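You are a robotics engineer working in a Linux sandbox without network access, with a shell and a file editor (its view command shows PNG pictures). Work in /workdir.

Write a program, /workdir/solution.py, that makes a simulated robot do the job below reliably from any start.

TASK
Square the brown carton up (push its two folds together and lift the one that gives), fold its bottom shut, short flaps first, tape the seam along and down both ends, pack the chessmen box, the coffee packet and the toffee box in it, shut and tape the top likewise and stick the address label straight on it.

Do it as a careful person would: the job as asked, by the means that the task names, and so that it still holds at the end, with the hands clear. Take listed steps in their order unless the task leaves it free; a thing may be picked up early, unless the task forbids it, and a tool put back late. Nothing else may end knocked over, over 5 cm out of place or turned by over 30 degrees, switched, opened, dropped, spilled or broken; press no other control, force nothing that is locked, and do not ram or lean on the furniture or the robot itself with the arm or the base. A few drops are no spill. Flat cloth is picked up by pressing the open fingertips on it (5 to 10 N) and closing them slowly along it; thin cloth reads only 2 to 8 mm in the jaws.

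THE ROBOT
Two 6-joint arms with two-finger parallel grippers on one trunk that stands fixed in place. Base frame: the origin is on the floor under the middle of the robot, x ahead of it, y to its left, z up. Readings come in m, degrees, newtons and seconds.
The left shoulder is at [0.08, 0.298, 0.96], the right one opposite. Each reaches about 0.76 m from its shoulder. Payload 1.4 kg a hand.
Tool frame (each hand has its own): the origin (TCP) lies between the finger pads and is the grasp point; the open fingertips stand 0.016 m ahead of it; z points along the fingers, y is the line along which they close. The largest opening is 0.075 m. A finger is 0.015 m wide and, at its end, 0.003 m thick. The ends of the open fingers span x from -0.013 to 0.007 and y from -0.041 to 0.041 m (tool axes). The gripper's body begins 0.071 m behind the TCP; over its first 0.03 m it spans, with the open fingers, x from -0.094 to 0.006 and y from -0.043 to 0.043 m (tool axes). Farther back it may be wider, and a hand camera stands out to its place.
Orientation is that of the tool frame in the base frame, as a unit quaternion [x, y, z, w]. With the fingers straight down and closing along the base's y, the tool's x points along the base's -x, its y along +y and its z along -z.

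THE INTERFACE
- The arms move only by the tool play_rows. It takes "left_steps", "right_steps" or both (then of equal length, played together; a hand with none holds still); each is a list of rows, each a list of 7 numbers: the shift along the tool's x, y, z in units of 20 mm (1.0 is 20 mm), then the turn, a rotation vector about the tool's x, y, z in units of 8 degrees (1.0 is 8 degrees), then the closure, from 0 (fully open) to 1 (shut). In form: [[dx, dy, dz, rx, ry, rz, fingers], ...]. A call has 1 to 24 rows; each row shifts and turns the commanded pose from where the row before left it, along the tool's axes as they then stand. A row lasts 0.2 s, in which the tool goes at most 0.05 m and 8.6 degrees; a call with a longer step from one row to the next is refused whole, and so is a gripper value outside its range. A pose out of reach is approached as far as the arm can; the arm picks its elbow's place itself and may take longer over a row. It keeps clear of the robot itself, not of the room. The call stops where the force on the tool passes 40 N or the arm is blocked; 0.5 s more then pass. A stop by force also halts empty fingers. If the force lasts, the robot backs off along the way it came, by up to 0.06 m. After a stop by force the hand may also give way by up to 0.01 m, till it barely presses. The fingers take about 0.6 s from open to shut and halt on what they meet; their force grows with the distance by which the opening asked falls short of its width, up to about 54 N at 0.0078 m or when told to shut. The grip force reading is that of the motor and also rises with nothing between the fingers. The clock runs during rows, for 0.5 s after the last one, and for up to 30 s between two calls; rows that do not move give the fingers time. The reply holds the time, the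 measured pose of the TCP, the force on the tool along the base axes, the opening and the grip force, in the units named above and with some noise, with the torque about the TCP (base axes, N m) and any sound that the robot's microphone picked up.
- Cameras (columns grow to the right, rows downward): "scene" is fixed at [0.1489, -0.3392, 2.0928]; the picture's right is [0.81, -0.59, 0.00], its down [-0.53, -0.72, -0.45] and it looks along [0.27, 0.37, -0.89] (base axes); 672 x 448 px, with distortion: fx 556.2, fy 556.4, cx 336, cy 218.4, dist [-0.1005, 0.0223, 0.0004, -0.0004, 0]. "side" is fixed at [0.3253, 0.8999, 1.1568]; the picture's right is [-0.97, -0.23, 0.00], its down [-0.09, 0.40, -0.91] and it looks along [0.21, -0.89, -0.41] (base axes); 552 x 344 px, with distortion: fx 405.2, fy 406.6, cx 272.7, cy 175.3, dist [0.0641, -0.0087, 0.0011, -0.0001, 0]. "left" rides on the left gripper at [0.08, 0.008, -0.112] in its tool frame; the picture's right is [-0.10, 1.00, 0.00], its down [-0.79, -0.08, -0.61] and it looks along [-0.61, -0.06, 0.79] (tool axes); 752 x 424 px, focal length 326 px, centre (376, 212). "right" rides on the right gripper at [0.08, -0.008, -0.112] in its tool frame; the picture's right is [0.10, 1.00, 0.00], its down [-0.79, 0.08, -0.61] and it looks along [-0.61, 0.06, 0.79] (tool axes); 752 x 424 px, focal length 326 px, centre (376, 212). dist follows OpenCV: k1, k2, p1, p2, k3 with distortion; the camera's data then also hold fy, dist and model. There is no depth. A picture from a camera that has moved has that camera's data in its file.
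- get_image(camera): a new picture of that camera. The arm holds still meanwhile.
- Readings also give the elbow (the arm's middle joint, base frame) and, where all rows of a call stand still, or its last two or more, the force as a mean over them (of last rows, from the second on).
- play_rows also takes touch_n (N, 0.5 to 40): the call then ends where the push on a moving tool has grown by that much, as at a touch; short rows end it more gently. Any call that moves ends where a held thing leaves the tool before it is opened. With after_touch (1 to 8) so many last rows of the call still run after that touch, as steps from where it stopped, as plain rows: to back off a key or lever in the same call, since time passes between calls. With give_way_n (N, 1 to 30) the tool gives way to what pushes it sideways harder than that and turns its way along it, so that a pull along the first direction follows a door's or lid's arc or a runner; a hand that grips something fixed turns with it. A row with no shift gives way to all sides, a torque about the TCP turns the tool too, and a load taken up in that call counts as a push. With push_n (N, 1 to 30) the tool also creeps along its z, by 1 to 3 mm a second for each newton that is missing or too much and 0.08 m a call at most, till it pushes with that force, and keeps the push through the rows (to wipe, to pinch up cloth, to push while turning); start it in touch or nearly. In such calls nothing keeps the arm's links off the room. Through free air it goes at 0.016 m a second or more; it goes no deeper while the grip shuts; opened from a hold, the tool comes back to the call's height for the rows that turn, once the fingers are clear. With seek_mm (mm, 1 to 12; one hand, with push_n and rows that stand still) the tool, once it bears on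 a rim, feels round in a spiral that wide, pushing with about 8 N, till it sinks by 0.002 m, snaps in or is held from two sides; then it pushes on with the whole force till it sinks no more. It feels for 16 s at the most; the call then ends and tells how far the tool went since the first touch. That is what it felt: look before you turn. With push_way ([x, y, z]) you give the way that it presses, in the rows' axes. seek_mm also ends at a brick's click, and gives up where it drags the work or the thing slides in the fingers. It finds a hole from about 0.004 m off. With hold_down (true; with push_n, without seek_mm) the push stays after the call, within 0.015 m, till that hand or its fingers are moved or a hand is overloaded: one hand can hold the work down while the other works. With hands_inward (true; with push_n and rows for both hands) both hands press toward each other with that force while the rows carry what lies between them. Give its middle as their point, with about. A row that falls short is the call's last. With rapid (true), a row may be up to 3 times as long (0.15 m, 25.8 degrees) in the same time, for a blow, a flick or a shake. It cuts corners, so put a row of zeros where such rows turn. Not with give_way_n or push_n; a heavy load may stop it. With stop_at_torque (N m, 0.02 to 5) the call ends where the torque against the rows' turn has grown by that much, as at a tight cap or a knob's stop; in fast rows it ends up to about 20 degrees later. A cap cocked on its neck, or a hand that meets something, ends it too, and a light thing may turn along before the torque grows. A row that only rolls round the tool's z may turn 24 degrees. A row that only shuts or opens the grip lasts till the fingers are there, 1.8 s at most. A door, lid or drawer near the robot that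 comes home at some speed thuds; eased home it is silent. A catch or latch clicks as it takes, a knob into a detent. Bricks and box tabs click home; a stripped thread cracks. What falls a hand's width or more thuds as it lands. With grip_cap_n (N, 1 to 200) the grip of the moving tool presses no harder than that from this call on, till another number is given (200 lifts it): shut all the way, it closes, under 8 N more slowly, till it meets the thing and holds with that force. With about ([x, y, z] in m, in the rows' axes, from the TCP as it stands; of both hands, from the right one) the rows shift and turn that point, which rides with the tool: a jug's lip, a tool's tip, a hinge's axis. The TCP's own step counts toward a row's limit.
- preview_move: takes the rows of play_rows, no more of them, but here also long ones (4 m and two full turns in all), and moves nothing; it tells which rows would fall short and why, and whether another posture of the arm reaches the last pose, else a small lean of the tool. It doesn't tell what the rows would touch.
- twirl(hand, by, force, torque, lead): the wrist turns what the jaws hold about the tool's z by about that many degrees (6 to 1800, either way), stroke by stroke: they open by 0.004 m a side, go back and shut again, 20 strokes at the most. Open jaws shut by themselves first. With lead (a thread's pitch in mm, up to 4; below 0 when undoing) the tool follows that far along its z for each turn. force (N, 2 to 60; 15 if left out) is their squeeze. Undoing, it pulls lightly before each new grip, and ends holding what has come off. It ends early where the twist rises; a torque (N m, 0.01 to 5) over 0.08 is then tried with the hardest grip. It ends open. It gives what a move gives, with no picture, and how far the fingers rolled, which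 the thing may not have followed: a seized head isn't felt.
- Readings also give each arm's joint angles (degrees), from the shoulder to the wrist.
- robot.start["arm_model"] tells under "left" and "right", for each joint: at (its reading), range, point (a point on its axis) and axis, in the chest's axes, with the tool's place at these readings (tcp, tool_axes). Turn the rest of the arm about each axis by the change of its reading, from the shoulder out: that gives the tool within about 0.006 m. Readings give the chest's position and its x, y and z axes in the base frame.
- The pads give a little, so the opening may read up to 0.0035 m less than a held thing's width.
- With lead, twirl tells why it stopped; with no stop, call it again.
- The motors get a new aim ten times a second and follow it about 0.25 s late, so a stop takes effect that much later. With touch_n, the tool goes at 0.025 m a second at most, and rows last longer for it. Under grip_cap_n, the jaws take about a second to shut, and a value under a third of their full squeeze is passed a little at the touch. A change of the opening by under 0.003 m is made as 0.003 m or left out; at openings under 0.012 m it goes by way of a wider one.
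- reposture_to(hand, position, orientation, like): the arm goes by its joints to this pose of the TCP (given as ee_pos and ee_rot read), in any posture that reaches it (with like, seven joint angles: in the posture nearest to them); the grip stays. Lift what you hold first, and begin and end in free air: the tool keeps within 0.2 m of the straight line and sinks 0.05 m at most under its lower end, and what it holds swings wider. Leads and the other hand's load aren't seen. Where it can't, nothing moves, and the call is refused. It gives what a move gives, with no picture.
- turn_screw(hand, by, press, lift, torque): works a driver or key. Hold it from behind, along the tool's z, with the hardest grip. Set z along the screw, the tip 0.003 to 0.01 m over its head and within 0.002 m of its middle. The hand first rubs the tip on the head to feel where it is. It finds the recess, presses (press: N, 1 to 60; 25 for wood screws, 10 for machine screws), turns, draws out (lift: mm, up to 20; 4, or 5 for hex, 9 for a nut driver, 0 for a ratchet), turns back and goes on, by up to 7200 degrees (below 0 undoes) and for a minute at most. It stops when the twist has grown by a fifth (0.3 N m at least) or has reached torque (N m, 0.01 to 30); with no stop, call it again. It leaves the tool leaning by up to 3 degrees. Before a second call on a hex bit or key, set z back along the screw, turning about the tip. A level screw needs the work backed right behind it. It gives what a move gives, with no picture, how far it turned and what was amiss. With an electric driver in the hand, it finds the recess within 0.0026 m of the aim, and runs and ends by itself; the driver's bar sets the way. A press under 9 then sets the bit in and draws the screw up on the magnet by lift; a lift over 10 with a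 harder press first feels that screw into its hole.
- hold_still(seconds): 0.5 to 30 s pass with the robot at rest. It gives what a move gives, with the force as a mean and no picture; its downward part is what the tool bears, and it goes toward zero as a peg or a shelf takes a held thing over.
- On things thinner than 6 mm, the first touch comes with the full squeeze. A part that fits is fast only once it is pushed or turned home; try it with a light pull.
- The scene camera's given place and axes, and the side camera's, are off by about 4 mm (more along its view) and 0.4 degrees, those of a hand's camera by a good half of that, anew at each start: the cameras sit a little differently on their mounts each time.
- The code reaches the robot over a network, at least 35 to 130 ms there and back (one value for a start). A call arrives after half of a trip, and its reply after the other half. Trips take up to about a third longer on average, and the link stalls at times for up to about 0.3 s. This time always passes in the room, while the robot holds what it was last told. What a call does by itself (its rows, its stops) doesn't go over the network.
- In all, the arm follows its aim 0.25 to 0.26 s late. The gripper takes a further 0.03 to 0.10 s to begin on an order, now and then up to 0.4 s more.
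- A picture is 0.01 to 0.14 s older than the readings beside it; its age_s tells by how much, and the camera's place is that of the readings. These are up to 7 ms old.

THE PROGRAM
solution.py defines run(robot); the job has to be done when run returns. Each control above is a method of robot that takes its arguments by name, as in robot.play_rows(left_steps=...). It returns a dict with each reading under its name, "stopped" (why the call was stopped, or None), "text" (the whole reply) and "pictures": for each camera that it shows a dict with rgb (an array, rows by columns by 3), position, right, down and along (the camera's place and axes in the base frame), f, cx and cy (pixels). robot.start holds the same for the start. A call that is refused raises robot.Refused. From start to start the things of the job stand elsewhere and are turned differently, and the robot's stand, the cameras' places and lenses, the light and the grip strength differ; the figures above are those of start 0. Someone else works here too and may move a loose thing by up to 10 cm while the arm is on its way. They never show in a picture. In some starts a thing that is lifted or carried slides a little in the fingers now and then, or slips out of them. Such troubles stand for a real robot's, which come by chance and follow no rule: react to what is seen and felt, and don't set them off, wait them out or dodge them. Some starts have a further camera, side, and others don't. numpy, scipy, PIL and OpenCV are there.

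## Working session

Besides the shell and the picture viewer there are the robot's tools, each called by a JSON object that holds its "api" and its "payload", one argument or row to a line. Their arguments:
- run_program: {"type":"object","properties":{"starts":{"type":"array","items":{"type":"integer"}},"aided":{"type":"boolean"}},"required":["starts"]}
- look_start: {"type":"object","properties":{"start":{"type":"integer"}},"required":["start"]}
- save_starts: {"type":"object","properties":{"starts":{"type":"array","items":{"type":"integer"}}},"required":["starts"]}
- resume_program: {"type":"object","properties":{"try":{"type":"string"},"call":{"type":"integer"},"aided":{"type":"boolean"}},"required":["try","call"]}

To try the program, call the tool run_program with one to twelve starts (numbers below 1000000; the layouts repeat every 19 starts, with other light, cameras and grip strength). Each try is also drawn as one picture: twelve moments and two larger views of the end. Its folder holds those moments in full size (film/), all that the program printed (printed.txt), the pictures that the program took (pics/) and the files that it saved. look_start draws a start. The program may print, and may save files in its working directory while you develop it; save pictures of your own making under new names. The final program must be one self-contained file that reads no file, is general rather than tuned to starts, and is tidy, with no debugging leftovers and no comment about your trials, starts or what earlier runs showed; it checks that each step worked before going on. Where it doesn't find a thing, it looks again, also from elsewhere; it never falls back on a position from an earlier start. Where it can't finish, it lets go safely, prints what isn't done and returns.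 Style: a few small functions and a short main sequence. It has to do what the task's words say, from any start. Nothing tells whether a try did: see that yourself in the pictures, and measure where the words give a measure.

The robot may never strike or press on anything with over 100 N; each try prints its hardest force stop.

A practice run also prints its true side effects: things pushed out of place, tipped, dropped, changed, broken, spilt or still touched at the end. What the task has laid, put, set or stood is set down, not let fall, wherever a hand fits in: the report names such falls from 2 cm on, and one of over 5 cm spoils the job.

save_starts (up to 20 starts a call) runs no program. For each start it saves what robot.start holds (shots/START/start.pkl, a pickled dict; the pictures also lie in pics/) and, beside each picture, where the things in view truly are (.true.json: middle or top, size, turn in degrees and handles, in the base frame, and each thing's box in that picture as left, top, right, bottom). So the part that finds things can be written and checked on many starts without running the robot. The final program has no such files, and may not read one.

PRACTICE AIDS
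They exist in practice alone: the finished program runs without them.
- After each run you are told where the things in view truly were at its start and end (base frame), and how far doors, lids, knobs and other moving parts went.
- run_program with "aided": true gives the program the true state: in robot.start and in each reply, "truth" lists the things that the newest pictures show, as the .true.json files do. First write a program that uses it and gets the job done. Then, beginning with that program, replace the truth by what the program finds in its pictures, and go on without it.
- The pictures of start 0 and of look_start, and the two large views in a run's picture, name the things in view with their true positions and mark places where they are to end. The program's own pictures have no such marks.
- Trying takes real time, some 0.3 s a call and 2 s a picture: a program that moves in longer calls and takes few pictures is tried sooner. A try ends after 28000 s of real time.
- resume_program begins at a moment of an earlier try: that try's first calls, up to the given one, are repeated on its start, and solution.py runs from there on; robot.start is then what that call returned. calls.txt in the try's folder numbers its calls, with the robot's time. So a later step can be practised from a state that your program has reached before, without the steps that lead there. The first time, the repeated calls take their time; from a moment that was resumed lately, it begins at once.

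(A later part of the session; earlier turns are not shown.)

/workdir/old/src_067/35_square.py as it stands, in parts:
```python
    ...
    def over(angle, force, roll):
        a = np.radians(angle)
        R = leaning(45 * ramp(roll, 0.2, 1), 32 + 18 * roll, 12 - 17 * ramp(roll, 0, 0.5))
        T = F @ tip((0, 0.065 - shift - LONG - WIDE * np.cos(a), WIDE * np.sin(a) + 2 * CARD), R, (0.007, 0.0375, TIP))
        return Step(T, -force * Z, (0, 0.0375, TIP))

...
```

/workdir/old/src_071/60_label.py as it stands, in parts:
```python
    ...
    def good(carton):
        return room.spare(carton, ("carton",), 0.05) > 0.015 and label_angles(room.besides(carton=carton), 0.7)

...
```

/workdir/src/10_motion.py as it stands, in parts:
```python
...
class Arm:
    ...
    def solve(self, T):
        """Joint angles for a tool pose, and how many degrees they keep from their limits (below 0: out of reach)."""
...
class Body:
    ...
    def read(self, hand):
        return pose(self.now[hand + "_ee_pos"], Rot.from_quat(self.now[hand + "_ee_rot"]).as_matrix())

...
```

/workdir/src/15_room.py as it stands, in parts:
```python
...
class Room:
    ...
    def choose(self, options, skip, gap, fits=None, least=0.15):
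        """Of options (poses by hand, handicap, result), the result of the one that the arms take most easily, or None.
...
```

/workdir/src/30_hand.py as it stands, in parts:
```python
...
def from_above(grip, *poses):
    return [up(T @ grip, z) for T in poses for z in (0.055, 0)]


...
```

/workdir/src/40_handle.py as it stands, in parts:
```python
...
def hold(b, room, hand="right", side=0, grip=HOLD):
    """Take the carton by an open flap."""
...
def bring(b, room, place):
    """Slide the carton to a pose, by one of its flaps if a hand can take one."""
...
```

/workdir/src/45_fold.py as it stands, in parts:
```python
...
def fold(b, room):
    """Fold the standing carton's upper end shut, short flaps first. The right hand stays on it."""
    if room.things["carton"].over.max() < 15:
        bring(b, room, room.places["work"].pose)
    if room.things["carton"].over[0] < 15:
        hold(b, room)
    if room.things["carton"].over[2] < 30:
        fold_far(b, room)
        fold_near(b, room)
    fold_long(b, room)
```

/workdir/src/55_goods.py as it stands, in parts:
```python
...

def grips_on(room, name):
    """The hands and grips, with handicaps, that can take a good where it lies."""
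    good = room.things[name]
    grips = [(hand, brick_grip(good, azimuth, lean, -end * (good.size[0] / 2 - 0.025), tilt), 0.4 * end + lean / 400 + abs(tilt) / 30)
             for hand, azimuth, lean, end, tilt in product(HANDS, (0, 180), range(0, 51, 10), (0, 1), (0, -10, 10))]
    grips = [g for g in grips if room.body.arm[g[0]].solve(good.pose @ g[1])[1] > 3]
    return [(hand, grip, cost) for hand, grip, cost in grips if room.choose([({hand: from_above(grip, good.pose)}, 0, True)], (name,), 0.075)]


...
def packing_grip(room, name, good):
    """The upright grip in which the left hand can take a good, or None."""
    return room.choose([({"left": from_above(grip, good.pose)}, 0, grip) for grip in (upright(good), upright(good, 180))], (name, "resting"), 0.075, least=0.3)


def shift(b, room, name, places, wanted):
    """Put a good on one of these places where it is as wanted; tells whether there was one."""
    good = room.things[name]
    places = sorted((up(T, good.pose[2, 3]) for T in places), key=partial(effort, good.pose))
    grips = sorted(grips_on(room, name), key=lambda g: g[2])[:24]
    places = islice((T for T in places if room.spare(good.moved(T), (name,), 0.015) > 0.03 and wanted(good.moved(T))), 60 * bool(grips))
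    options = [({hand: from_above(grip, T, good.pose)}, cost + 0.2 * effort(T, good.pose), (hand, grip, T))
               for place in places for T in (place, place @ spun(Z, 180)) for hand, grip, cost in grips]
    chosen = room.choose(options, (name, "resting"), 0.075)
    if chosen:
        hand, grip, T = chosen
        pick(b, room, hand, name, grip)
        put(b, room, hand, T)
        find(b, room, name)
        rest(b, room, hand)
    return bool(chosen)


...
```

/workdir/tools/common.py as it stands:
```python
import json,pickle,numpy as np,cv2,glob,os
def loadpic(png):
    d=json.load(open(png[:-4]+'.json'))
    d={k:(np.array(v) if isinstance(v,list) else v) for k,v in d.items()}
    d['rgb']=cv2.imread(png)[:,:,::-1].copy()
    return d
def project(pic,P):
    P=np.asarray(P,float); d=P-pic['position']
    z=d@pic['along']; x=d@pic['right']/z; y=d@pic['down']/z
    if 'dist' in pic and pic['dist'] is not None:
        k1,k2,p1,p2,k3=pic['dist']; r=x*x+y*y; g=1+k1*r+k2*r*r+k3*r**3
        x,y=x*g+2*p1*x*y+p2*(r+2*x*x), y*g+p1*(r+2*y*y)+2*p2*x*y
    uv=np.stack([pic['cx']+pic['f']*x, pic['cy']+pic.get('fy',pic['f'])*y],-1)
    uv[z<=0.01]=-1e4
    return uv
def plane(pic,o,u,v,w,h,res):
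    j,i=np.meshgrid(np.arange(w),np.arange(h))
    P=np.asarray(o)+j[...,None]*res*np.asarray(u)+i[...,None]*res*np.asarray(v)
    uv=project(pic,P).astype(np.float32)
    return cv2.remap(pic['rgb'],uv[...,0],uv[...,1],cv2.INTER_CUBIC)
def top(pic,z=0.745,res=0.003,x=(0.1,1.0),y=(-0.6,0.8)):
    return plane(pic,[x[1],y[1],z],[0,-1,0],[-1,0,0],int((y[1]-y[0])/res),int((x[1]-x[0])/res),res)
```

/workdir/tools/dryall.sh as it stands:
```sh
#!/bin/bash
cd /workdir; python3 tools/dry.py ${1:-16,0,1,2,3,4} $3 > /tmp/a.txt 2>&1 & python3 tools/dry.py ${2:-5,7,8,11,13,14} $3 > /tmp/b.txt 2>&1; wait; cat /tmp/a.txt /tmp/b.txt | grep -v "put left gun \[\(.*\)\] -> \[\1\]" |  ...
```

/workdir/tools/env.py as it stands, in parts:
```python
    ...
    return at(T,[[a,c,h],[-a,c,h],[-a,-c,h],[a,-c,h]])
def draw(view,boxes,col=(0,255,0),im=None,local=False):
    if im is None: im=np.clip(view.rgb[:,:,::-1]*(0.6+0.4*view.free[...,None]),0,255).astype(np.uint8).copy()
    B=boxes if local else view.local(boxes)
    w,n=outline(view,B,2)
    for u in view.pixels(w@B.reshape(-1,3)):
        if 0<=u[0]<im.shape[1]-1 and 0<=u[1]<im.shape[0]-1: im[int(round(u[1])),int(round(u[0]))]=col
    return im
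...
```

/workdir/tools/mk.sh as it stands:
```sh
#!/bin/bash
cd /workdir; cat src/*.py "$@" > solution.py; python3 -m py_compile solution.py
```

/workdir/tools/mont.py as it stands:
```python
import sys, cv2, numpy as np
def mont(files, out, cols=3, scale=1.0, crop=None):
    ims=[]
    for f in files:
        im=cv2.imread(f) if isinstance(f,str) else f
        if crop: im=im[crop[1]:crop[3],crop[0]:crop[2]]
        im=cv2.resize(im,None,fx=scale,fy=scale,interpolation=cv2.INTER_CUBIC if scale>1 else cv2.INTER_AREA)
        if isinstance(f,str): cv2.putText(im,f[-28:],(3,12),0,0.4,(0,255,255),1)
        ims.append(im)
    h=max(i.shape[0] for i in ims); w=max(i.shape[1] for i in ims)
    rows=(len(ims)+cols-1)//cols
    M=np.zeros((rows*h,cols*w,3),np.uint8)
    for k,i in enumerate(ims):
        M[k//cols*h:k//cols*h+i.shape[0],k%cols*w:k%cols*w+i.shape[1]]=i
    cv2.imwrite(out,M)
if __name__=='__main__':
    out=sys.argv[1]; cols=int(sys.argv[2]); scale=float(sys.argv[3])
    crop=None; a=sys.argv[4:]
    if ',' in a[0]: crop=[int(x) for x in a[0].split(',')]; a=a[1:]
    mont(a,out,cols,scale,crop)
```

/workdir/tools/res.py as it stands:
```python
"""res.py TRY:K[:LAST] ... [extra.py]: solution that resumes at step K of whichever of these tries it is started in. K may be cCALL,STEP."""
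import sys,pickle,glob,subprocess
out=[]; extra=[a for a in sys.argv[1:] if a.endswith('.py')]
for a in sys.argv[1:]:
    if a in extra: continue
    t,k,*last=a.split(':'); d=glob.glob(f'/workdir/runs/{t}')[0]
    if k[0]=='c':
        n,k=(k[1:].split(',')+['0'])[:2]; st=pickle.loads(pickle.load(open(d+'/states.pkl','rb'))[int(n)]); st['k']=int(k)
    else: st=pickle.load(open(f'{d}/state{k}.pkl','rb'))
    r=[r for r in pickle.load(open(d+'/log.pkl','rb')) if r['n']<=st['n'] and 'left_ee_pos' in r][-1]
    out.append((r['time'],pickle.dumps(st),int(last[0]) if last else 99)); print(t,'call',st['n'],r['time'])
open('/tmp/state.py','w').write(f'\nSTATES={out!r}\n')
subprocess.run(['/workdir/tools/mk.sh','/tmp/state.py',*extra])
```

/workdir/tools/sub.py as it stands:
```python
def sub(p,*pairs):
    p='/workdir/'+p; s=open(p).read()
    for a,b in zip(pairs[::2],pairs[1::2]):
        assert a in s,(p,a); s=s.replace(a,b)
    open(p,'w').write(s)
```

```bash
cd /workdir; python3 - <<'EOF'
exec(open('tools/sub.py').read())
sub('src/55_goods.py','''    grips = [g for g in grips if room.body.arm[g[0]].solve(good.pose @ g[1])[1] > 3]
''','''    grips = [g for g in grips if all(room.body.arm[g[0]].solve(T)[1] > 9 for T in from_above(g[1], good.pose))]
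''','(name, "resting"), 0.075, least=0.3)','(name, "resting"), 0.075, least=0.45)')
sub('src/45_fold.py','''    if room.things["carton"].over.max() < 15:
        bring(b, room, room.places["work"].pose)
    if room.things["carton"].over[0] < 15:
        hold(b, room)
''','''    if room.things["carton"].over[0] < 15:
        bring(b, room, room.places["work"].pose)
        hold(b, room)
''')
EOF
time bash tools/dryall.sh 95,103,104,105,106,107,108,115,116,117 118,119,120,121,128,129,130,131,132
```

```text
## 95;work [.39 .11] 48 (.93, .1);lying [.42 .14] 109 (.98, .28);packing [.37 .24] 48 (.9, .0); R coffee [.63 -.2 ] -> [.6 -.2] -30 (.51, .81); drag left right carton [.47 .23] -106 -> [.42 .26] -92; 2 lay the carton 15s ; low way 2 (1.0, .2); 5 shut and tape 6s arms=17(seal:140/tape:123) ; low way 2 (1.0, .2); L chess [.64 -.04] -> [.44 .06] 20 (.64, .31); R coffee [.6 -.2] -> [.44 .06] 20 (.95, .69); L toffee [.68 .19] -> [.54 .14] 40 (.41, .23); 11 shut and tape 4s arms=17(seal:140/tape:123) ; sight (1.0, -.4); 12 stick the labe 1s room=-33(r address:168/take_label:106) ;
## 103;work [.41 .11] 48 (.99, .1);lying [.46 .11] 109 (1.0, .16);packing [.39 .24] 48 (.91, .0); drag left right carton [.52 .16] -107 -> [.42 .22] -92; 5 shut and tape 3s arms=17(seal:140/tape:123) ; R chess [.68 -.23] -> [.52 .1 ] 60 (.47, .68); R coffee [.53 -.28] -> [.4 .02] 0 (1.0, .23);Traceback (most recent call last):; File "/workdir/tools/dry.py", line 54, in <module>; try: free_hands(b,room); review(b,room); step(b,room); ~~~~^^^^^^^^; File "/workdir/src/55_goods.py", line 137, in pack; or not easy_to_grip(room, name, room.things[name]) and fetch(b, room, name, partial(easy_to_grip, room, name)); ~~~~~^^^^^^^^^^^^^^^^^^^^^^^^^^^^^^^^^^^^^^^^^^^^^^^^^^; File "/workdir/src/55_goods.py", line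 78, in fetch; draw(b, room, name, T, *touches[0]); ~~~~^^^^^^^^^^^^^^^^^^^^^^^^^^^^^^^;TypeError: draw() takes from 2 to 4 positional arguments but 6 were given;
## 118;work [.41 .11] 48 (1.0, .1);lying [.45 .09] 109 (.98, .06);packing [.39 .24] 48 (.77, .0); R chess [.47 -.14] -> [.56 -.16] 30 (1.0, .14); R toffee [.55 -.04] -> [.6 -.28] -90 (.38, .49); drag left right carton [.32 .16] -90 -> [.44 .12] -92; 2 lay the carton 18s ; 5 shut and tape 5s arms=17(seal:140/tape:123) ; R chess [.56 -.16] -> [.44 -.06] 20 (1.0, .16); 8 pack the chess 4s arms=22(pack:135/stow:95) ; R coffee [.45 -.26] -> [.42 -.06] -120 (1.0, .16); R toffee [.6 -.28] -> [.48 -.02] -100 (.38, .52); 11 shut and tape 3s arms=17(seal:140/tape:123) ;push feeder .02 (1.0, .08) [5. 3. -85.];push feeder .02 (1.0, .08) [5. 3. -85.]; sight (1.0, -.4); 12 stick the labe 2s room=-36(r address:168/take_label:106) ;
## 119;work [.4 .14] 44 (.59, .08);lying [.42 .16] 109 (1.0, .26);packing [.38 .27] 44 (.85, .0); R toffee [.54 . ] -> [.52 -.24] 30 (.55, .6); drag left right carton [.3 .22] -112 -> [.4 .26] -84; 2 lay the carton 10s ; 5 shut and tape 3s arms=17(seal:140/tape:123) ; R chess [.57 -.13] -> [.4 .04] 0 (1.0, .25); R coffee [.33 -.34] -> [.36 .04] 0 (1.0, .23); R toffee [.52 -.24] -> [.36 .06] 20 (.82, .22); 11 shut and tape 4s arms=17(seal:140/tape:123) ;push feeder .02 (1.0, .08) [5. 3. -7.]; sight (.99, -.4); 12 stick the labe 2s room=-36(r address:168/take_label:106) ;
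## 120;work [.41 .11] 48 (1.0, .1);lying [.46 .1 ] 103 (.97, .06);packing [.39 .24] 48 (.98, .0); R chess [.51 -.07] -> [.56 -.12] 180 (1.0, .19); 2 lay the carton 10s ; 5 shut and tape 4s arms=17(seal:140/tape:123) ; R chess [.56 -.12] -> [.42 .02] -160 (1.0, .19); R coffee [.55 -.24] -> [.38 . ] 0 (1.0, .24); L toffee [.6 .24] -> [.54 .18] 60 (.47, .14); 11 shut and tape 3s arms=17(seal:140/tape:123) ; sight (1.0, -.4); 12 stick the labe 1s room=-36(r address:168/take_label:106) ;
## 121;work [.4 .11] 48 (1.0, .09);lying [.44 .09] 115 (.99, .11);packing [.38 .24] 48 (.51, .0); drag left right carton [.36 .12] -43 -> [.4 .16] -84; 5 shut and tape 4s arms=17(seal:140/tape:123) ; R chess [.51 -.3 ] -> [.3 -.06] 0 (1.0, .2); R coffee [.6 -.11] -> [.42 -.02] 20 (.81, .28); R toffee [.47 -.13] -> [.36 -.02] 0 (.82, .11); 11 shut and tape 5s arms=17(seal:140/tape:123) ;push feeder .02 (1.0, .08) [5. 3. -85.];push feeder .02 (1.0, .08) [5. 3. -85.]; sight (1.0, -.3); 12 stick the labe 2s room=-36(r address:168/take_label:106) ;
## 128;work [.41 .12] 48 (.98, .06);lying [.45 .1 ] 115 (1.0, .11);packing [.39 .25] 48 (.53, .0); R chess [.47 -.15] -> [.56 -.2 ] -60 (1.0, .1); L toffee [.51 .02] -> [.56 .4 ] 0 (.55, .28); drag left right carton [.34 .12] -103 -> [.4 .16] -84; 2 lay the carton 12s ; 5 shut and tape 3s arms=17(seal:140/tape:123) ; R chess [.56 -.2 ] -> [.44 -.02] -100 (1.0, .18); R coffee [.48 -.32] -> [.38 -.06] 40 (1.0, .17); L toffee [.56 .4 ] -> [.52 .16] 60 (.35, .27); 11 shut and tape 3s arms=17(seal:140/tape:123) ;push feeder .02 (1.0, .25) [15. 1. -4.];push feeder .02 (1.0, .08) [5. 2. -55.];push feeder .018 (1.0, .08) [5. 3. -85.];push feeder .008 (1.0, .08) [5. 3. -85.]; sight (1.0, -.4); 12 stick the labe 2s room=-36(r address:168/take_label:106) ;
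## 129;work [.4 .11] 48 (1.0, .09);lying [.44 .1 ] 115 (1.0, .16);packing [.38 .24] 48 (.77, .0); R chess [.56 -.09] -> [.56 -.12] 30 (1.0, .08); drag left right carton [.35 .09] -94 -> [.4 .12] -92; 5 shut and tape 3s arms=17(seal:140/tape:123) ; R chess [.56 -.12] -> [.42 -.06] 20 (1.0, .15);Traceback (most recent call last):; File "/workdir/tools/dry.py", line 54, in <module>; try: free_hands(b,room); review(b,room); step(b,room); ~~~~^^^^^^^^; File "/workdir/src/55_goods.py", line 137, in pack; or not easy_to_grip(room, name, room.things[name]) and fetch(b, room, name, partial(easy_to_grip, room, name)); ~~~~~^^^^^^^^^^^^^^^^^^^^^^^^^^^^^^^^^^^^^^^^^^^^^^^^^^; File "/workdir/src/55_goods.py", line 78, in fetch; draw(b, room, name, T, *touches[0]); ~~~~^^^^^^^^^^^^^^^^^^^^^^^^^^^^^^^;TypeError: draw() takes from 2 to 4 positional arguments but 6 were given;
real	3m11.964s
user	3m56.616s
sys	0m1.069s
```

```bash
cd /workdir; sed -i 's/^def draw(view/def paint(view/' tools/env.py; grep -n "draw(" tools/*.py | head; time bash tools/dryall.sh 103,104,105,106,107,108,115 116,117,129,130,131,132 10 | sed 's/work \[[^;]*;lying[^;]*;packing[^;]*;//'
```

```text
tools/cal1.py:16:        res.setdefault((s,h),[]).append((jq(last,h),T,true,met[0],sd)); ims.append(draw(v,B))
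tools/t1.py:11:    if s in(7,10): ims+=[draw(v,T['carton'].boxes()) for v in V]
tools/t6.py:14:    for t in th.values(): im=draw(v,t.boxes()*(t is not th['table'])+(t is th['table'])*(t.boxes()*[1,1,0]+TABLE*Z),im=im)

## 103; drag left right carton [.52 .16] -107 -> [.42 .22] -92; 5 shut and tape 4s arms=17(seal:140/tape:123) ; R chess [.68 -.23] -> [.52 .1 ] 60 (.47, .68); R coffee [.53 -.28] -> [.4 .02] 0 (1.0, .23);Traceback (most recent call last):; File "/workdir/tools/dry.py", line 54, in <module>; try: free_hands(b,room); review(b,room); step(b,room); ~~~~^^^^^^^^; File "/workdir/src/55_goods.py", line 137, in pack; or not easy_to_grip(room, name, room.things[name]) and fetch(b, room, name, partial(easy_to_grip, room, name)); ~~~~~^^^^^^^^^^^^^^^^^^^^^^^^^^^^^^^^^^^^^^^^^^^^^^^^^^; File "/workdir/src/55_goods.py", line 78, in fetch; draw(b, room, name, T, *touches[0]); ~~~~^^^^^^^^^^^^^^^^^^^^^^^^^^^^^^^; File "/workdir/src/55_goods.py", line 67, in draw; drag(b, room, name, blend(start, goal, 1 / max(1, *np.abs((inv(start) @ goal)[:2, 3]) / limits)), {hand: spot}, *((5, .2) if flat else (12, .06))); ~~~~^^^^^^^^^^^^^^^^^^^^^^^^^^^^^^^^^^^^^^^^^^^^^^^^^^^^^^^^^^^^^^^^^^^^^^^^^^^^^^^^^^^^^^^^^^^^^^^^^^^^^^^^^^^^^^^^^^^^^^^^^^^^^^^^^^^^^^^^^^^^^^^^;TypeError: drag() takes 6 positional arguments but 7 were given;
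## 116; L toffee [.59 .12] -> [.28 .4 ] 90 (.38, .59); drag left right carton [.39 .12] -108 -> [.44 .12] -92; 2 lay the carton 9s ; 5 shut and tape 4s arms=17(seal:140/tape:123) ; R chess [.54 -.16] -> [.46 -.02] 60 (1.0, .13); R coffee [.62 -.36] -> [.38 -.02] 0 (.87, .33);
## 117; R chess [.49 -.12] -> [.56 -.36] 0 (1.0, .18); drag left right carton [.45 .15] -87 -> [.44 .14] -92; 5 shut and tape 4s arms=17(seal:140/tape:123) ; R chess [.56 -.36] -> [.44 -.06] 20 (1.0, .24); R coffee [.55 -.25] -> [.44 -.06] 20 (1.0, .21);
## 129; R chess [.56 -.09] -> [.56 -.12] 30 (1.0, .08); drag left right carton [.35 .09] -94 -> [.4 .12] -92; 2 lay the carton 8s ; 5 shut and tape 3s arms=17(seal:140/tape:123) ; R chess [.56 -.12] -> [.42 -.06] 20 (1.0, .15);Traceback (most recent call last):; File "/workdir/tools/dry.py", line 54, in <module>; try: free_hands(b,room); review(b,room); step(b,room); ~~~~^^^^^^^^; File "/workdir/src/55_goods.py", line 137, in pack; or not easy_to_grip(room, name, room.things[name]) and fetch(b, room, name, partial(easy_to_grip, room, name)); ~~~~~^^^^^^^^^^^^^^^^^^^^^^^^^^^^^^^^^^^^^^^^^^^^^^^^^^; File "/workdir/src/55_goods.py", line 78, in fetch; draw(b, room, name, T, *touches[0]); ~~~~^^^^^^^^^^^^^^^^^^^^^^^^^^^^^^^; File "/workdir/src/55_goods.py", line 67, in draw; drag(b, room, name, blend(start, goal, 1 / max(1, *np.abs((inv(start) @ goal)[:2, 3]) / limits)), {hand: spot}, *((5, .2) if flat else (12, .06))); ~~~~^^^^^^^^^^^^^^^^^^^^^^^^^^^^^^^^^^^^^^^^^^^^^^^^^^^^^^^^^^^^^^^^^^^^^^^^^^^^^^^^^^^^^^^^^^^^^^^^^^^^^^^^^^^^^^^^^^^^^^^^^^^^^^^^^^^^^^^^^^^^^^^^;TypeError: drag() takes 6 positional arguments but 7 were given;
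real	1m1.392s
user	1m18.103s
sys	0m0.410s
```

```bash
cd /workdir; cat tools/dry.py
```

```text
"""dry.py LAYOUTS [first last] [-v]: runs the steps on a phantom robot."""
exec(open('/workdir/tools/env.py').read())
import time,io,contextlib
VERB='-v' in sys.argv; A=[a for a in sys.argv[1:] if a[0]!='-']
def phantom(s):
    b,room=world(s); b.now=dict(b.now); Q={}
    def setp(h,T): Q[h]=b.arm[h].solve(T)[0]; b.goal[h]=Step(T)
    for h in HANDS: setp(h,REST[h])
    b.joints=lambda h:Q[h]; b.opening=lambda h:room.things[room.held[h][0]].size[1]*(room.held[h][0]!='label') if h in room.held else 0.075*(1-b.closure[h])
    b.wait=lambda s:None; b.W={}; b.rows=0
    def note(k,v,where):
        if v<b.W.get(k,(99,))[0]: b.W[k]=(v,where)
    def play(tracks,**o):
        st=[f for f in traceback.extract_stack() if '/src/' in f.filename and not any(x in f.filename for x in('10_','15_','80_'))]; where='/'.join(f'{f.name}:{f.lineno}' for f in st[-2:])
        G={h:room.gauge(h,('carton','fingers',*HANDS,*[n for n in room.things if n in MODELS and st and st[-1].name in('pick','put','clamp','let_go')])) for h in tracks}
        for steps in zip(*tracks.values()):
            b.rows+=1
            for h,s_ in zip(tracks,steps):
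                b.arm[h].order(s_.T,s_.wrench); Q[h],m=b.arm[h].solve(s_.T); note('m'+h[0],m,where); b.goal[h]=s_
            for h in tracks:
                if h not in room.held or st and st[-1].name not in('pick','put'): note('room',G[h](Q[h])*1000,h[0]+' '+where)
            (c1,r1),(c2,r2)=((room.besides() if room.sealed and len(room.packed)==3 and "label" in room.things else room).shape(h,Q[h]) for h in HANDS); note('arms',(cdist(c1,c2)-r1[:,None]-r2).min()*1000,where)
        b.heard+='rip'+'snap'*('tape_far_end' in where and b.heard=='')
    room.seen['carton']=room.things['carton']; b.play=play; b.dry=lambda tag:None
    return b,room
look=lambda b:[]
locate=lambda room,name,views,guesses,roam=0:room.things.__setitem__(name,guesses[0]) or room.seen.__setitem__(name,guesses[0]) or True
actual_grip=lambda v,t:TAPING
View=lambda *a:0
bare_spots=lambda *a:0
level_fingertip=lambda *a:0.003
refine=lambda views,scores,thing,spread:(1,thing)
report=lambda *a:0
seen_pinch=lambda b,room,v:room.held["right"][1]
_push=turn_feeder
def turn_feeder(b,room,d):
    _push(b,room,d); T=room.things['label'].pose@pose((0.026+0.55*d,0,0),turn(Z,360*d))@pose(-0.026*X)
    room.things.update(label=MODELS['label'].moved(T),feeder=Thing(T,FEEDER))
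def clamp(b,hand,width,force=0): b.grip(hand,1,6); b.clamped[hand]=width
_lead=lead_roller
def lead_roller(*a,**k):
    p=_lead(*a,**k); return p-0.02*Z*(p[0]>0.135)
_put=put
def put(b,room,hand,T):
    print('  put',hand,room.held[hand][0],room.things[room.held[hand][0]].pose[:2,3].round(2),'->',T[:2,3].round(2),round(heading(T)),room.ease); _put(b,room,hand,T)
_drag=drag
def drag(b,room,name,goal,spots,force):
    print('  drag',*spots,name,room.things[name].pose[:2,3].round(2),round(heading(room.things[name].pose)),'->',goal[:2,3].round(2),round(heading(goal))); _drag(b,room,name,goal,spots,force)
if __name__=='__main__':
  for s in map(int,A[0].split(',')):
    b,room=phantom(s); print('#### layout',s)
    for k,(text,step) in list(enumerate(STEPS))[1:int(A[1])+1 if len(A)>1 else 99]:
        b.W={}; t=time.time(); err_=None
        try: free_hands(b,room); review(b,room); step(b,room)
        except Trouble as e: err_=str(e)+' @ '+'/'.join(f'{f.name}:{f.lineno}' for f in traceback.extract_tb(sys.exc_info()[2]) if '/src/' in f.filename)
        bad={k_:(round(v),w) for k_,(v,w) in b.W.items() if VERB or v<dict(arms=22,room=5).get(k_,3)}
        if bad or err_ or VERB or time.time()-t>8: print(f' {k} {text[:14]} {time.time()-t:.0f}s',*[f'{k_}={v}({w})' for k_,(v,w) in bad.items()],'!! '+err_ if err_ else '')
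        if err_: break
    print('  rows',b.rows)
```

```bash
cd /workdir; sed -i 's/^def drag(b,room,name,goal,spots,force):/def drag(b,room,name,goal,spots,*force):/; s/_drag(b,room,name,goal,spots,force)/_drag(b,room,name,goal,spots,*force)/' tools/dry.py;  time bash tools/dryall.sh 103,104,105,106,107,108 115,129,130,131,132 10 | sed 's/work \[[^;]*;lying[^;]*;packing[^;]*;//; s/5 shut and tape [^;]*;//'
```

```text
## 103; drag left right carton [.52 .16] -107 -> [.42 .22] -92;  R chess [.68 -.23] -> [.52 .1 ] 60 (.47, .68); R coffee [.53 -.28] -> [.4 .02] 0 (1.0, .23); drag left toffee [.67 .06] -86 -> [.62 .07] -86; drag left toffee [.62 .07] -86 -> [.58 .07] -86; L toffee [.58 .07] -> [.52 .08] -100 (.41, .16);
## 104; R chess [.55 -.14] -> [.56 -.2 ] -90 (1.0, .05); R toffee [.57 .02] -> [.56 -.36] 60 (.22, .34); drag left right carton [.37 .11] -90 -> [.42 .12] -92; 2 lay the carton 11s ;  R chess [.56 -.2 ] -> [.42 -.06] -120 (1.0, .18); R coffee [.46 -.29] -> [.32 -.06] -20 (1.0, .23); R toffee [.56 -.36] -> [.42 -.06] 60 (.67, .22);
## 105; L toffee [.6 -.02] -> [.64 . ] -30 (.19, .14); drag left right carton [.38 .23] -86 -> [.38 .3 ] -84; 2 lay the carton 13s ml=3(shift:47/put:74) ; low way 6 (1.0, .22);  low way 2 (1.0, .2); L chess [.6 .18] -> [.54 .16] -100 (.91, .37); R coffee [.33 -.22] -> [.3 . ] 60 (1.0, .25); 9 pack the coffe 3s arms=22(pack:135/stow:95) ; L toffee [.64 . ] -> [.54 .12] -100 (.38, .3);
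## 106; drag left toffee [.75 .07] -10 -> [.73 .07] -10; drag left right carton [.52 .22] -90 -> [.44 .2 ] -92;  drag right chess [.77 -.1 ] -77 -> [.74 -.09] -77; drag right chess [.74 -.09] -77 -> [.71 -.07] -77; drag right chess [.71 -.07] -77 -> [.66 -.05] -77; drag right chess [.66 -.05] -77 -> [.6 .01] -77; L chess [.6 .01] -> [.5 .04] 40 (.92, .71); 8 pack the chess 14s ; drag right coffee [.63 -.19] -90 -> [.61 -.19] -90; R coffee [.61 -.19] -> [.5 .04] -140 (.34, .62); drag left toffee [.73 .07] -10 -> [.61 .05] -10; L toffee [.61 .05] -> [.54 .1 ] 40 (.41, .21);
## 107; drag left right carton [.47 .22] -90 -> [.42 .2 ] -92;  R chess [.58 -.14] -> [.48 .1 ] 80 (.94, .26); drag right coffee [.7 -.19] 79 -> [.66 -.19] 79; drag right coffee [.66 -.19] 79 -> [.64 -.19] 79; R coffee [.64 -.19] -> [.54 .1 ] 80 (.37, .62); drag right toffee [.7 -.08] -10 -> [.62 -.08] -10; R toffee [.62 -.08] -> [.4 .02] 0 (.41, .26);
## 108; R chess [.43 . ] -> [.44 -.28] 0 (.91, .51); drag left right carton [.44 .22] -100 -> [.42 .18] -92; 2 lay the carton 8s ;  R chess [.44 -.28] -> [.38 .06] 0 (1.0, .21); R coffee [.56 -.12] -> [.46 . ] 40 (.95, .17); R toffee [.44 -.17] -> [.42 -.06] 60 (.82, .08);
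## 115; R chess [.37 -.13] -> [.28 -.16] 0 (1.0, .07); L toffee [.54 .03] -> [.32 .4 ] 30 (.47, .44); drag left right carton [.37 .12] -102 -> [.4 .12] -92; 2 lay the carton 10s ;  R chess [.28 -.16] -> [.28 -.06] 0 (1.0, .06); R coffee [.6 -.16] -> [.44 -.06] 20 (.78, .32); L toffee [.32 .4 ] -> [.48 .12] 40 (.27, .28);
## 129; R chess [.56 -.09] -> [.56 -.12] 30 (1.0, .08); drag left right carton [.35 .09] -94 -> [.4 .12] -92;  R chess [.56 -.12] -> [.42 -.06] 20 (1.0, .15); drag right coffee [.73 -.14] -33 -> [.7 -.17] -33; R coffee [.7 -.17] -> [.42 -.06] 20 (.78, .77); L toffee [.62 .15] -> [.54 .14] 60 (.38, .19);
## 130; R toffee [.6 .01] -> [.64 -.2 ] 60 (.41, .23); 2 lay the carton 9s ;  R chess [.52 -.23] -> [.42 -.06] -120 (1.0, .16); R coffee [.65 -.32] -> [.44 -.06] 20 (.87, .32); R toffee [.64 -.2 ] -> [.44 -.02] 60 (.41, .26);
## 131; L toffee [.61 .24] -> [.6 .36] -30 (.47, .15); 2 lay the carton 9s ;  L chess [.57 -.09] -> [.5 .04] -100 (.92, .25); R coffee [.53 -.28] -> [.36 .06] 0 (1.0, .28); L toffee [.6 .36] -> [.54 .2 ] 60 (.47, .28);
## 132; drag left right carton [.41 .18] -103 -> [.38 .24] -84; low way 1 (1.0, .15);  low way 1 (1.0, .15); L chess [.67 .15] -> [.52 .1 ] 40 (.94, .25); drag right coffee [.68 -.07] -97 -> [.64 -.05] -97; R coffee [.64 -.05] -> [.52 .06] -100 (.34, .56); R toffee [.59 -.14] -> [.48 .04] 60 (.55, .19);
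real	2m44.755s
user	4m42.273s
sys	0m0.573s
```

```bash
cd /workdir; python3 - <<'EOF'
exec(open('tools/sub.py').read())
sub('src/55_goods.py','''    grips = [g for g in grips if all(room.body.arm[g[0]].solve(T)[1] > 9 for T in from_above(g[1], good.pose))]
''','''    grips = [g for g in grips if reaches(room, *g[:2], good.pose)]
''','''def grips_on(room, name):''','''def reaches(room, hand, grip, T):
    """Whether the arm comes down on a good there well short of its full stretch, where it is hard to steer."""
    return all(room.body.arm[hand].solve(P)[1] > 9 for P in from_above(grip, T))


def grips_on(room, name):''','''chosen = room.choose(options, (name, "resting"), 0.075)
    if chosen:''','''chosen = room.choose(options, (name, "resting"), 0.075, lambda option: reaches(room, *option))
    if chosen:''')
EOF
time bash tools/dryall.sh 95,103,104,105,106,107,108,115,116,117 118,119,120,121,128,129,130,131,132 10 | sed 's/work \[[^;]*;lying[^;]*;packing[^;]*;//; s/5 shut and tape [^;]*;//; s/drag left right carton[^;]*;//; s/low way[^;]*;//g'
```

```text
## 95; R coffee [.63 -.2 ] -> [.6 -.2] -30 (.51, .81);  2 lay the carton 11s ;    L chess [.64 -.04] -> [.44 .06] 20 (.64, .31); R coffee [.6 -.2] -> [.44 .06] 20 (.95, .69); L toffee [.68 .19] -> [.54 .14] 40 (.41, .23);
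## 103;   R chess [.68 -.23] -> [.52 .1 ] 60 (.47, .68); R coffee [.53 -.28] -> [.4 .02] 0 (1.0, .23); drag left toffee [.67 .06] -86 -> [.62 .07] -86; drag left toffee [.62 .07] -86 -> [.58 .07] -86; L toffee [.58 .07] -> [.52 .08] -100 (.41, .16);
## 104; R chess [.55 -.14] -> [.56 -.2 ] -90 (1.0, .05); R toffee [.57 .02] -> [.56 -.36] 60 (.22, .34);  2 lay the carton 11s ;  R chess [.56 -.2 ] -> [.42 -.06] -120 (1.0, .18); R coffee [.46 -.29] -> [.32 -.06] -20 (1.0, .23); R toffee [.56 -.36] -> [.42 -.06] 60 (.67, .22);
## 105;  2 lay the carton 12s ; L toffee [.6 -.02] -> [.6 .04] -30 (.34, .15);    L chess [.6 .18] -> [.54 .18] -120 (.91, .4); R coffee [.33 -.22] -> [.3 . ] 60 (1.0, .25); 9 pack the coffe 3s arms=22(pack:140/stow:100) ; L toffee [.6 .04] -> [.46 .12] 0 (.47, .21);
## 106; drag left toffee [.75 .07] -10 -> [.73 .07] -10;   drag right chess [.77 -.1 ] -77 -> [.74 -.09] -77; drag right chess [.74 -.09] -77 -> [.71 -.07] -77; drag right chess [.71 -.07] -77 -> [.66 -.05] -77; drag right chess [.66 -.05] -77 -> [.6 .01] -77; L chess [.6 .01] -> [.5 .04] 40 (.92, .71); 8 pack the chess 12s ; drag right coffee [.63 -.19] -90 -> [.61 -.19] -90; R coffee [.61 -.19] -> [.5 .04] -140 (.34, .62); drag left toffee [.73 .07] -10 -> [.61 .05] -10; L toffee [.61 .05] -> [.54 .1 ] 40 (.41, .21);
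## 107;   R chess [.58 -.14] -> [.48 .1 ] 80 (.94, .26); drag right coffee [.7 -.19] 79 -> [.66 -.19] 79; drag right coffee [.66 -.19] 79 -> [.64 -.19] 79; R coffee [.64 -.19] -> [.54 .1 ] 80 (.37, .62); drag right toffee [.7 -.08] -10 -> [.62 -.08] -10; R toffee [.62 -.08] -> [.4 .02] 0 (.41, .26);
## 108; R chess [.43 . ] -> [.44 -.28] 0 (.91, .51);   R chess [.44 -.28] -> [.38 .06] 0 (1.0, .21); R coffee [.56 -.12] -> [.46 . ] 40 (.95, .17); R toffee [.44 -.17] -> [.42 -.06] 60 (.82, .08);
## 115; R chess [.37 -.13] -> [.28 -.16] 0 (1.0, .07); L toffee [.54 .03] -> [.32 .4 ] 30 (.47, .44);  2 lay the carton 9s ;  R chess [.28 -.16] -> [.28 -.06] 0 (1.0, .06); R coffee [.6 -.16] -> [.44 -.06] 20 (.78, .32); L toffee [.32 .4 ] -> [.48 .12] 40 (.27, .28);
## 116; L toffee [.59 .12] -> [.28 .4 ] 90 (.38, .59);  2 lay the carton 9s ;  R chess [.54 -.16] -> [.46 -.02] 60 (1.0, .13); R coffee [.62 -.36] -> [.38 -.02] 0 (.87, .33);
## 117; R chess [.49 -.12] -> [.56 -.36] 0 (1.0, .18);   R chess [.56 -.36] -> [.44 -.06] 20 (1.0, .24); R coffee [.55 -.25] -> [.44 -.06] 20 (1.0, .21);
## 118; R chess [.47 -.14] -> [.56 -.16] 30 (1.0, .14); R toffee [.55 -.04] -> [.6 -.28] -90 (.38, .49);  2 lay the carton 12s ;  R chess [.56 -.16] -> [.44 -.06] 20 (1.0, .16); 8 pack the chess 3s arms=22(pack:140/stow:100) ; R coffee [.45 -.26] -> [.42 -.06] -120 (1.0, .16); R toffee [.6 -.28] -> [.48 -.02] -100 (.38, .52);
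## 119; R toffee [.54 . ] -> [.52 -.24] 30 (.55, .6);  2 lay the carton 10s ;  R chess [.57 -.13] -> [.4 .04] 0 (1.0, .25); R coffee [.33 -.34] -> [.36 .04] 0 (1.0, .23); R toffee [.52 -.24] -> [.36 .06] 20 (.82, .22);
## 120; R chess [.51 -.07] -> [.56 -.12] 180 (1.0, .19);  R chess [.56 -.12] -> [.42 .02] -160 (1.0, .19); R coffee [.55 -.24] -> [.38 . ] 0 (1.0, .24); L toffee [.6 .24] -> [.54 .18] 60 (.47, .14);
## 121;   R chess [.51 -.3 ] -> [.3 -.06] 0 (1.0, .2); R coffee [.6 -.11] -> [.42 -.02] 20 (.81, .28); R toffee [.47 -.13] -> [.36 -.02] 0 (.82, .11);
## 128; R chess [.47 -.15] -> [.56 -.2 ] -60 (1.0, .1); L toffee [.51 .02] -> [.56 .4 ] 0 (.55, .28);  2 lay the carton 12s ;  R chess [.56 -.2 ] -> [.44 -.02] -100 (1.0, .18); R coffee [.48 -.32] -> [.38 -.06] 40 (1.0, .17); L toffee [.56 .4 ] -> [.52 .16] 60 (.35, .27);
## 129; R chess [.56 -.09] -> [.56 -.12] 30 (1.0, .08);   R chess [.56 -.12] -> [.42 -.06] 20 (1.0, .15); drag right coffee [.73 -.14] -33 -> [.7 -.17] -33; R coffee [.7 -.17] -> [.42 -.06] 20 (.78, .77); L toffee [.62 .15] -> [.54 .14] 60 (.38, .19);
## 130; R toffee [.6 .01] -> [.64 -.2 ] 60 (.41, .23);  R chess [.52 -.23] -> [.42 -.06] -120 (1.0, .16); R coffee [.65 -.32] -> [.44 -.06] 20 (.87, .32); R toffee [.64 -.2 ] -> [.44 -.02] 60 (.41, .26);
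## 131; L toffee [.61 .24] -> [.6 .36] -30 (.47, .15);  L chess [.57 -.09] -> [.5 .04] -100 (.92, .25); R coffee [.53 -.28] -> [.36 .06] 0 (1.0, .28); L toffee [.6 .36] -> [.54 .2 ] 60 (.47, .28);
## 132;     L chess [.67 .15] -> [.52 .1 ] 40 (.94, .25); drag right coffee [.68 -.07] -97 -> [.64 -.05] -97; R coffee [.64 -.05] -> [.52 .06] -100 (.34, .56); R toffee [.59 -.14] -> [.48 .04] 60 (.55, .19);
real	4m4.662s
user	7m19.120s
sys	0m0.752s
```

```bash
cd /workdir; bash tools/mk.sh; python3 tools/res.py 111_start170:9:10
```

```text
111_start170 call 386 664.5
```

{"api": "resume_program", "payload": {
  "try": "111_start170",
  "call": 386,
  "aided": true
}}

```text
start 170: the program ran to its end; ended at 831 s after 135 calls; force stops 3, the hardest at 70 N; side effects: none; picture: runs/112_start170/film.png
truly, at the start (base frame, m): brown carton middle [0.437, 0.249, 0.742], turned -103.0 degrees; chessmen box middle [0.671, 0.142, 0.761], turned 169.0 degrees; brown carton inside top [0.393, 0.259, 0.818], turned -103.0 degrees; coffee packet middle [0.688, -0.078, 0.76], turned 83.0 degrees; toffee box middle [0.59, -0.15, 0.757], turned -128.0 degrees; address label middle [0.387, -0.135, 0.815], turned -58.0 degrees; brown carton front bottom flap middle [0.35, 0.269, 0.742], turned to 0.0 degrees (shut 90.0, open 0.0); brown carton left bottom flap middle [0.362, 0.302, 0.748], turned to 0.0 degrees (shut 90.0, open 0.0); brown carton back bottom flap middle [0.316, 0.123, 0.751], turned to 0.0 degrees (shut 90.0, open 0.0); brown carton left wall middle [0.445, 0.283, 0.748], turned to 2.0 degrees (shut 90.0, open 0.0); brown carton right bottom flap middle [0.312, 0.087, 0.744], turned to -0.0 degrees (shut 90.0, open 0.0); brown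 carton back wall middle [0.403, 0.103, 0.751], turned to 178.0 degrees (shut 90.0, open 0.0); brown carton right wall middle [0.395, 0.068, 0.744], turned to 2.0 degrees (shut 90.0, open 0.0); brown carton left top flap middle [0.527, 0.264, 0.748], turned to 0.0 degrees (shut 90.0, open 0.0); brown carton front top flap middle [0.523, 0.229, 0.742], turned to 0.0 degrees (shut 90.0, open 0.0); brown carton back top flap middle [0.489, 0.083, 0.751], turned to 0.0 degrees (shut 90.0, open 0.0)
truly, at the end (base frame, m): brown carton middle [0.442, 0.199, 0.792], turned -131.0 degrees; chessmen box middle [0.4, 0.201, 0.768], turned 45.0 degrees; coffee packet middle [0.348, 0.247, 0.767], turned 48.0 degrees; toffee box middle [0.369, 0.229, 0.806], turned 50.0 degrees; address label middle [0.387, -0.135, 0.815], turned -58.0 degrees; brown carton back top flap middle [0.322, 0.295, 0.881], turned to -1.4 degrees (shut 90.0, open 0.0); brown carton front top flap middle [0.442, 0.2, 0.881], turned to 1.4 degrees (shut 90.0, open 0.0); brown carton left top flap middle [0.455, 0.331, 0.877], turned to 1.2 degrees (shut 90.0, open 0.0); brown carton right top flap middle [0.309, 0.162, 0.877], turned to -0.0 degrees (shut 90.0, open 0.0); brown carton back wall middle [0.322, 0.295, 0.792], turned to 92.6 degrees (shut 90.0, open 0.0); brown carton right wall middle [0.309, 0.163, 0.792], turned to 87.4 degrees (shut 90.0, open 0.0); brown carton left wall middle [0.456, 0.332, 0.792], turned to 87.4 degrees (shut 90.0, open 0.0); brown carton back bottom flap middle [0.351, 0.27, 0.742], turned to 90.2 degrees (shut 90.0, open 0.0); brown carton front bottom flap middle [0.414, 0.224, 0.742], turned to 90.2 degrees (shut 90.0, open 0.0); brown carton left bottom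 flap middle [0.432, 0.302, 0.746], turned to 89.9 degrees (shut 90.0, open 0.0); label feeder middle [0.409, -0.121, 0.777], turned -58.0 degrees
truly, parts that move: brown carton front bottom flap turns from 90 (shut) to 0 (open) degrees: 0 at the start, -1 to 90.4 on the way, 90.2 at the end; brown carton left bottom flap turns from 90 (shut) to 0 (open) degrees: 0 at the start, 0 to 150.5 on the way, 89.9 at the end; brown carton back bottom flap turns from 90 (shut) to 0 (open) degrees: 0 at the start, -11.7 to 90.3 on the way, 90.2 at the end; brown carton left wall turns from 90 (shut) to 0 (open) degrees: 2 at the start, 2 to 135 on the way, 87.4 at the end; brown carton right bottom flap turns from 90 (shut) to 0 (open) degrees: -0 at the start, -0 to 97.7 on the way, 89.9 at the end; brown carton back wall turns from 90 (shut) to 0 (open) degrees: 178 at the start, 45 to 178 on the way, 92.6 at the end; brown carton right wall turns from 90 (shut) to 0 (open) degrees: 2 at the start, 2 to 135 on the way, 87.4 at the end; brown carton left top flap turns from 90 (shut) to 0 (open) degrees: 0 at the start, 0 to 3.3 on the way, 1.2 at the end
```

```bash
cd /workdir; cut -c1-200 runs/112_start170/printed.txt | head -80
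```

```text
== 9 pack the coffee packet #386 t=664 cpu=1
  see #393 carton met=0.91/2 [0.381 0.246 0.794] yaw=48.8 z=1.00 a=92 un=[90 90 90 90] ov=[3 3 3 0] err=[-5  4  1] 0.7 a-1
  see #393 coffee met=1.00/1 [ 0.68  -0.075  0.76 ] yaw=-98 err=[-8  3  0] -0.6
  see #398 coffee met=0.95/1 [ 0.677 -0.075  0.76 ] yaw=-97 err=[-11   3   0] 0.3
 dragged #400 [0.386 0.243 0.793] yaw=48.1 z=1.00 a=93 un=[90 90 90 90] ov=[1 1 1 0] | r [-6  4 -9] 2d F=[ 7 -3 12] o=0.0 
  see #405 coffee met=1.02/5 [ 0.644 -0.043  0.76 ] yaw=-96 err=[-10   3   0] -0.3
  see #412 coffee met=0.95/1 [ 0.655 -0.035  0.76 ] yaw=-97 err=[ 1 11  0] -0.6
   stop: stopped in row 1 (right hand): the force on the tool passed its limit 
Trouble: stopped in row 1 (right hand): the force on the tool passed its limit at 40 N (the readings are from after the stop); the commanded pose is now the measured one
   at pack/shift/pick/clamp/grip/play #414 [75.0, 72.0] snap
   stop: stopped in row 1 (right hand): the force on the tool passed its limit 
  see #427 carton met=0.89/1 [0.381 0.246 0.794] yaw=48.7 z=1.00 a=92 un=[90 90 90 90] ov=[3 4 3 0] err=[-5  3  1] 0.6 a-1
  see #432 coffee met=0.58/3 [ 0.65  -0.063  0.76 ] yaw=-92 err=[  3 -16   0] 1.8
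   stop: stopped in row 6 (right hand): the force on the tool passed its limit 
Trouble: stopped in row 6 (right hand): the force on the tool passed its limit at 70 N (the readings are from after the stop); the commanded pose is now the measured one
   at pack/shift/pick/move/play #433 [75.0, 75.0] snap
  see #444 carton met=0.90/1 [0.381 0.246 0.794] yaw=48.8 z=1.00 a=92 un=[90 90 90 90] ov=[3 4 3 0] err=[-5  3  1] 0.7 a-1
  see #449 coffee met=0.93/1 [ 0.637 -0.037  0.76 ] yaw=-91 err=[1 9 0] -0.3
 gripped #451  | r [ 0 -1  2] 0d F=[2 0 1] o=58.2 
 put #454  | r [ 7  5 13] 3d F=[1 1 4] o=55.6 
  see #460 coffee met=0.95/1 [0.531 0.054 0.76 ] yaw=-100 err=[-7 -6  0] 0.1
 gripped #469  | l [-1  0  1] 0d F=[ 4 -2  2] o=55.6 
  see #475 carton met=0.80/1 [0.381 0.246 0.794] yaw=48.6 z=1.00 a=92 un=[90 90 90 90] ov=[3 4 3 0] err=[-5  4  1] 0.5 a-1
 down #477 [0.384 0.245 0.793] yaw=49.0 z=1.00 a=93 un=[90 90 90 90] ov=[ 1  1 -2  0] | l [-2 -2  2] 0d F=[-1 -1  2] o=55.6 
    inside ches [-23 -36 -25] y-1 t0 coff [-24  28 -24] y-0 t4
== 10 pack the toffee box #479 t=775 cpu=14
  see #486 carton met=0.90/1 [0.376 0.25  0.794] yaw=49.7 z=1.00 a=92 un=[90 90 90 90] ov=[3 4 2 0] err=[-6  3  1] 0.6 a-1
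  see #491 toffee met=1.00/1 [ 0.582 -0.15   0.757] yaw=53 err=[-8  0  0] 0.6
 gripped #493  | r [ 2  1 -2] 0d F=[-6 -2  0] o=48.9 
 put #496  | r [0 2 2] 1d F=[1 1 0] o=48.9 
 gripped #510  | l [1 1 0] 0d F=[-2  2  0] o=49.1 
  see #517 carton met=0.82/1 [0.377 0.251 0.794] yaw=49.6 z=1.00 a=92 un=[90 90 90 90] ov=[2 4 2 0] err=[-6  4  1] 0.6 a-1
 down #519 [0.382 0.247 0.793] yaw=49.0 z=1.00 a=93 un=[90 90 90 90] ov=[ 1  1 -1  0] | l [-1 -1  2] 0d F=[-1 -1  0] o=49.1 
    inside ches [-23 -44 -25] y-4 t0 coff [-23  26 -26] y-1 t3 toff [-23  -2  15] y1 t2
                                                                                                                                                                                                        
```

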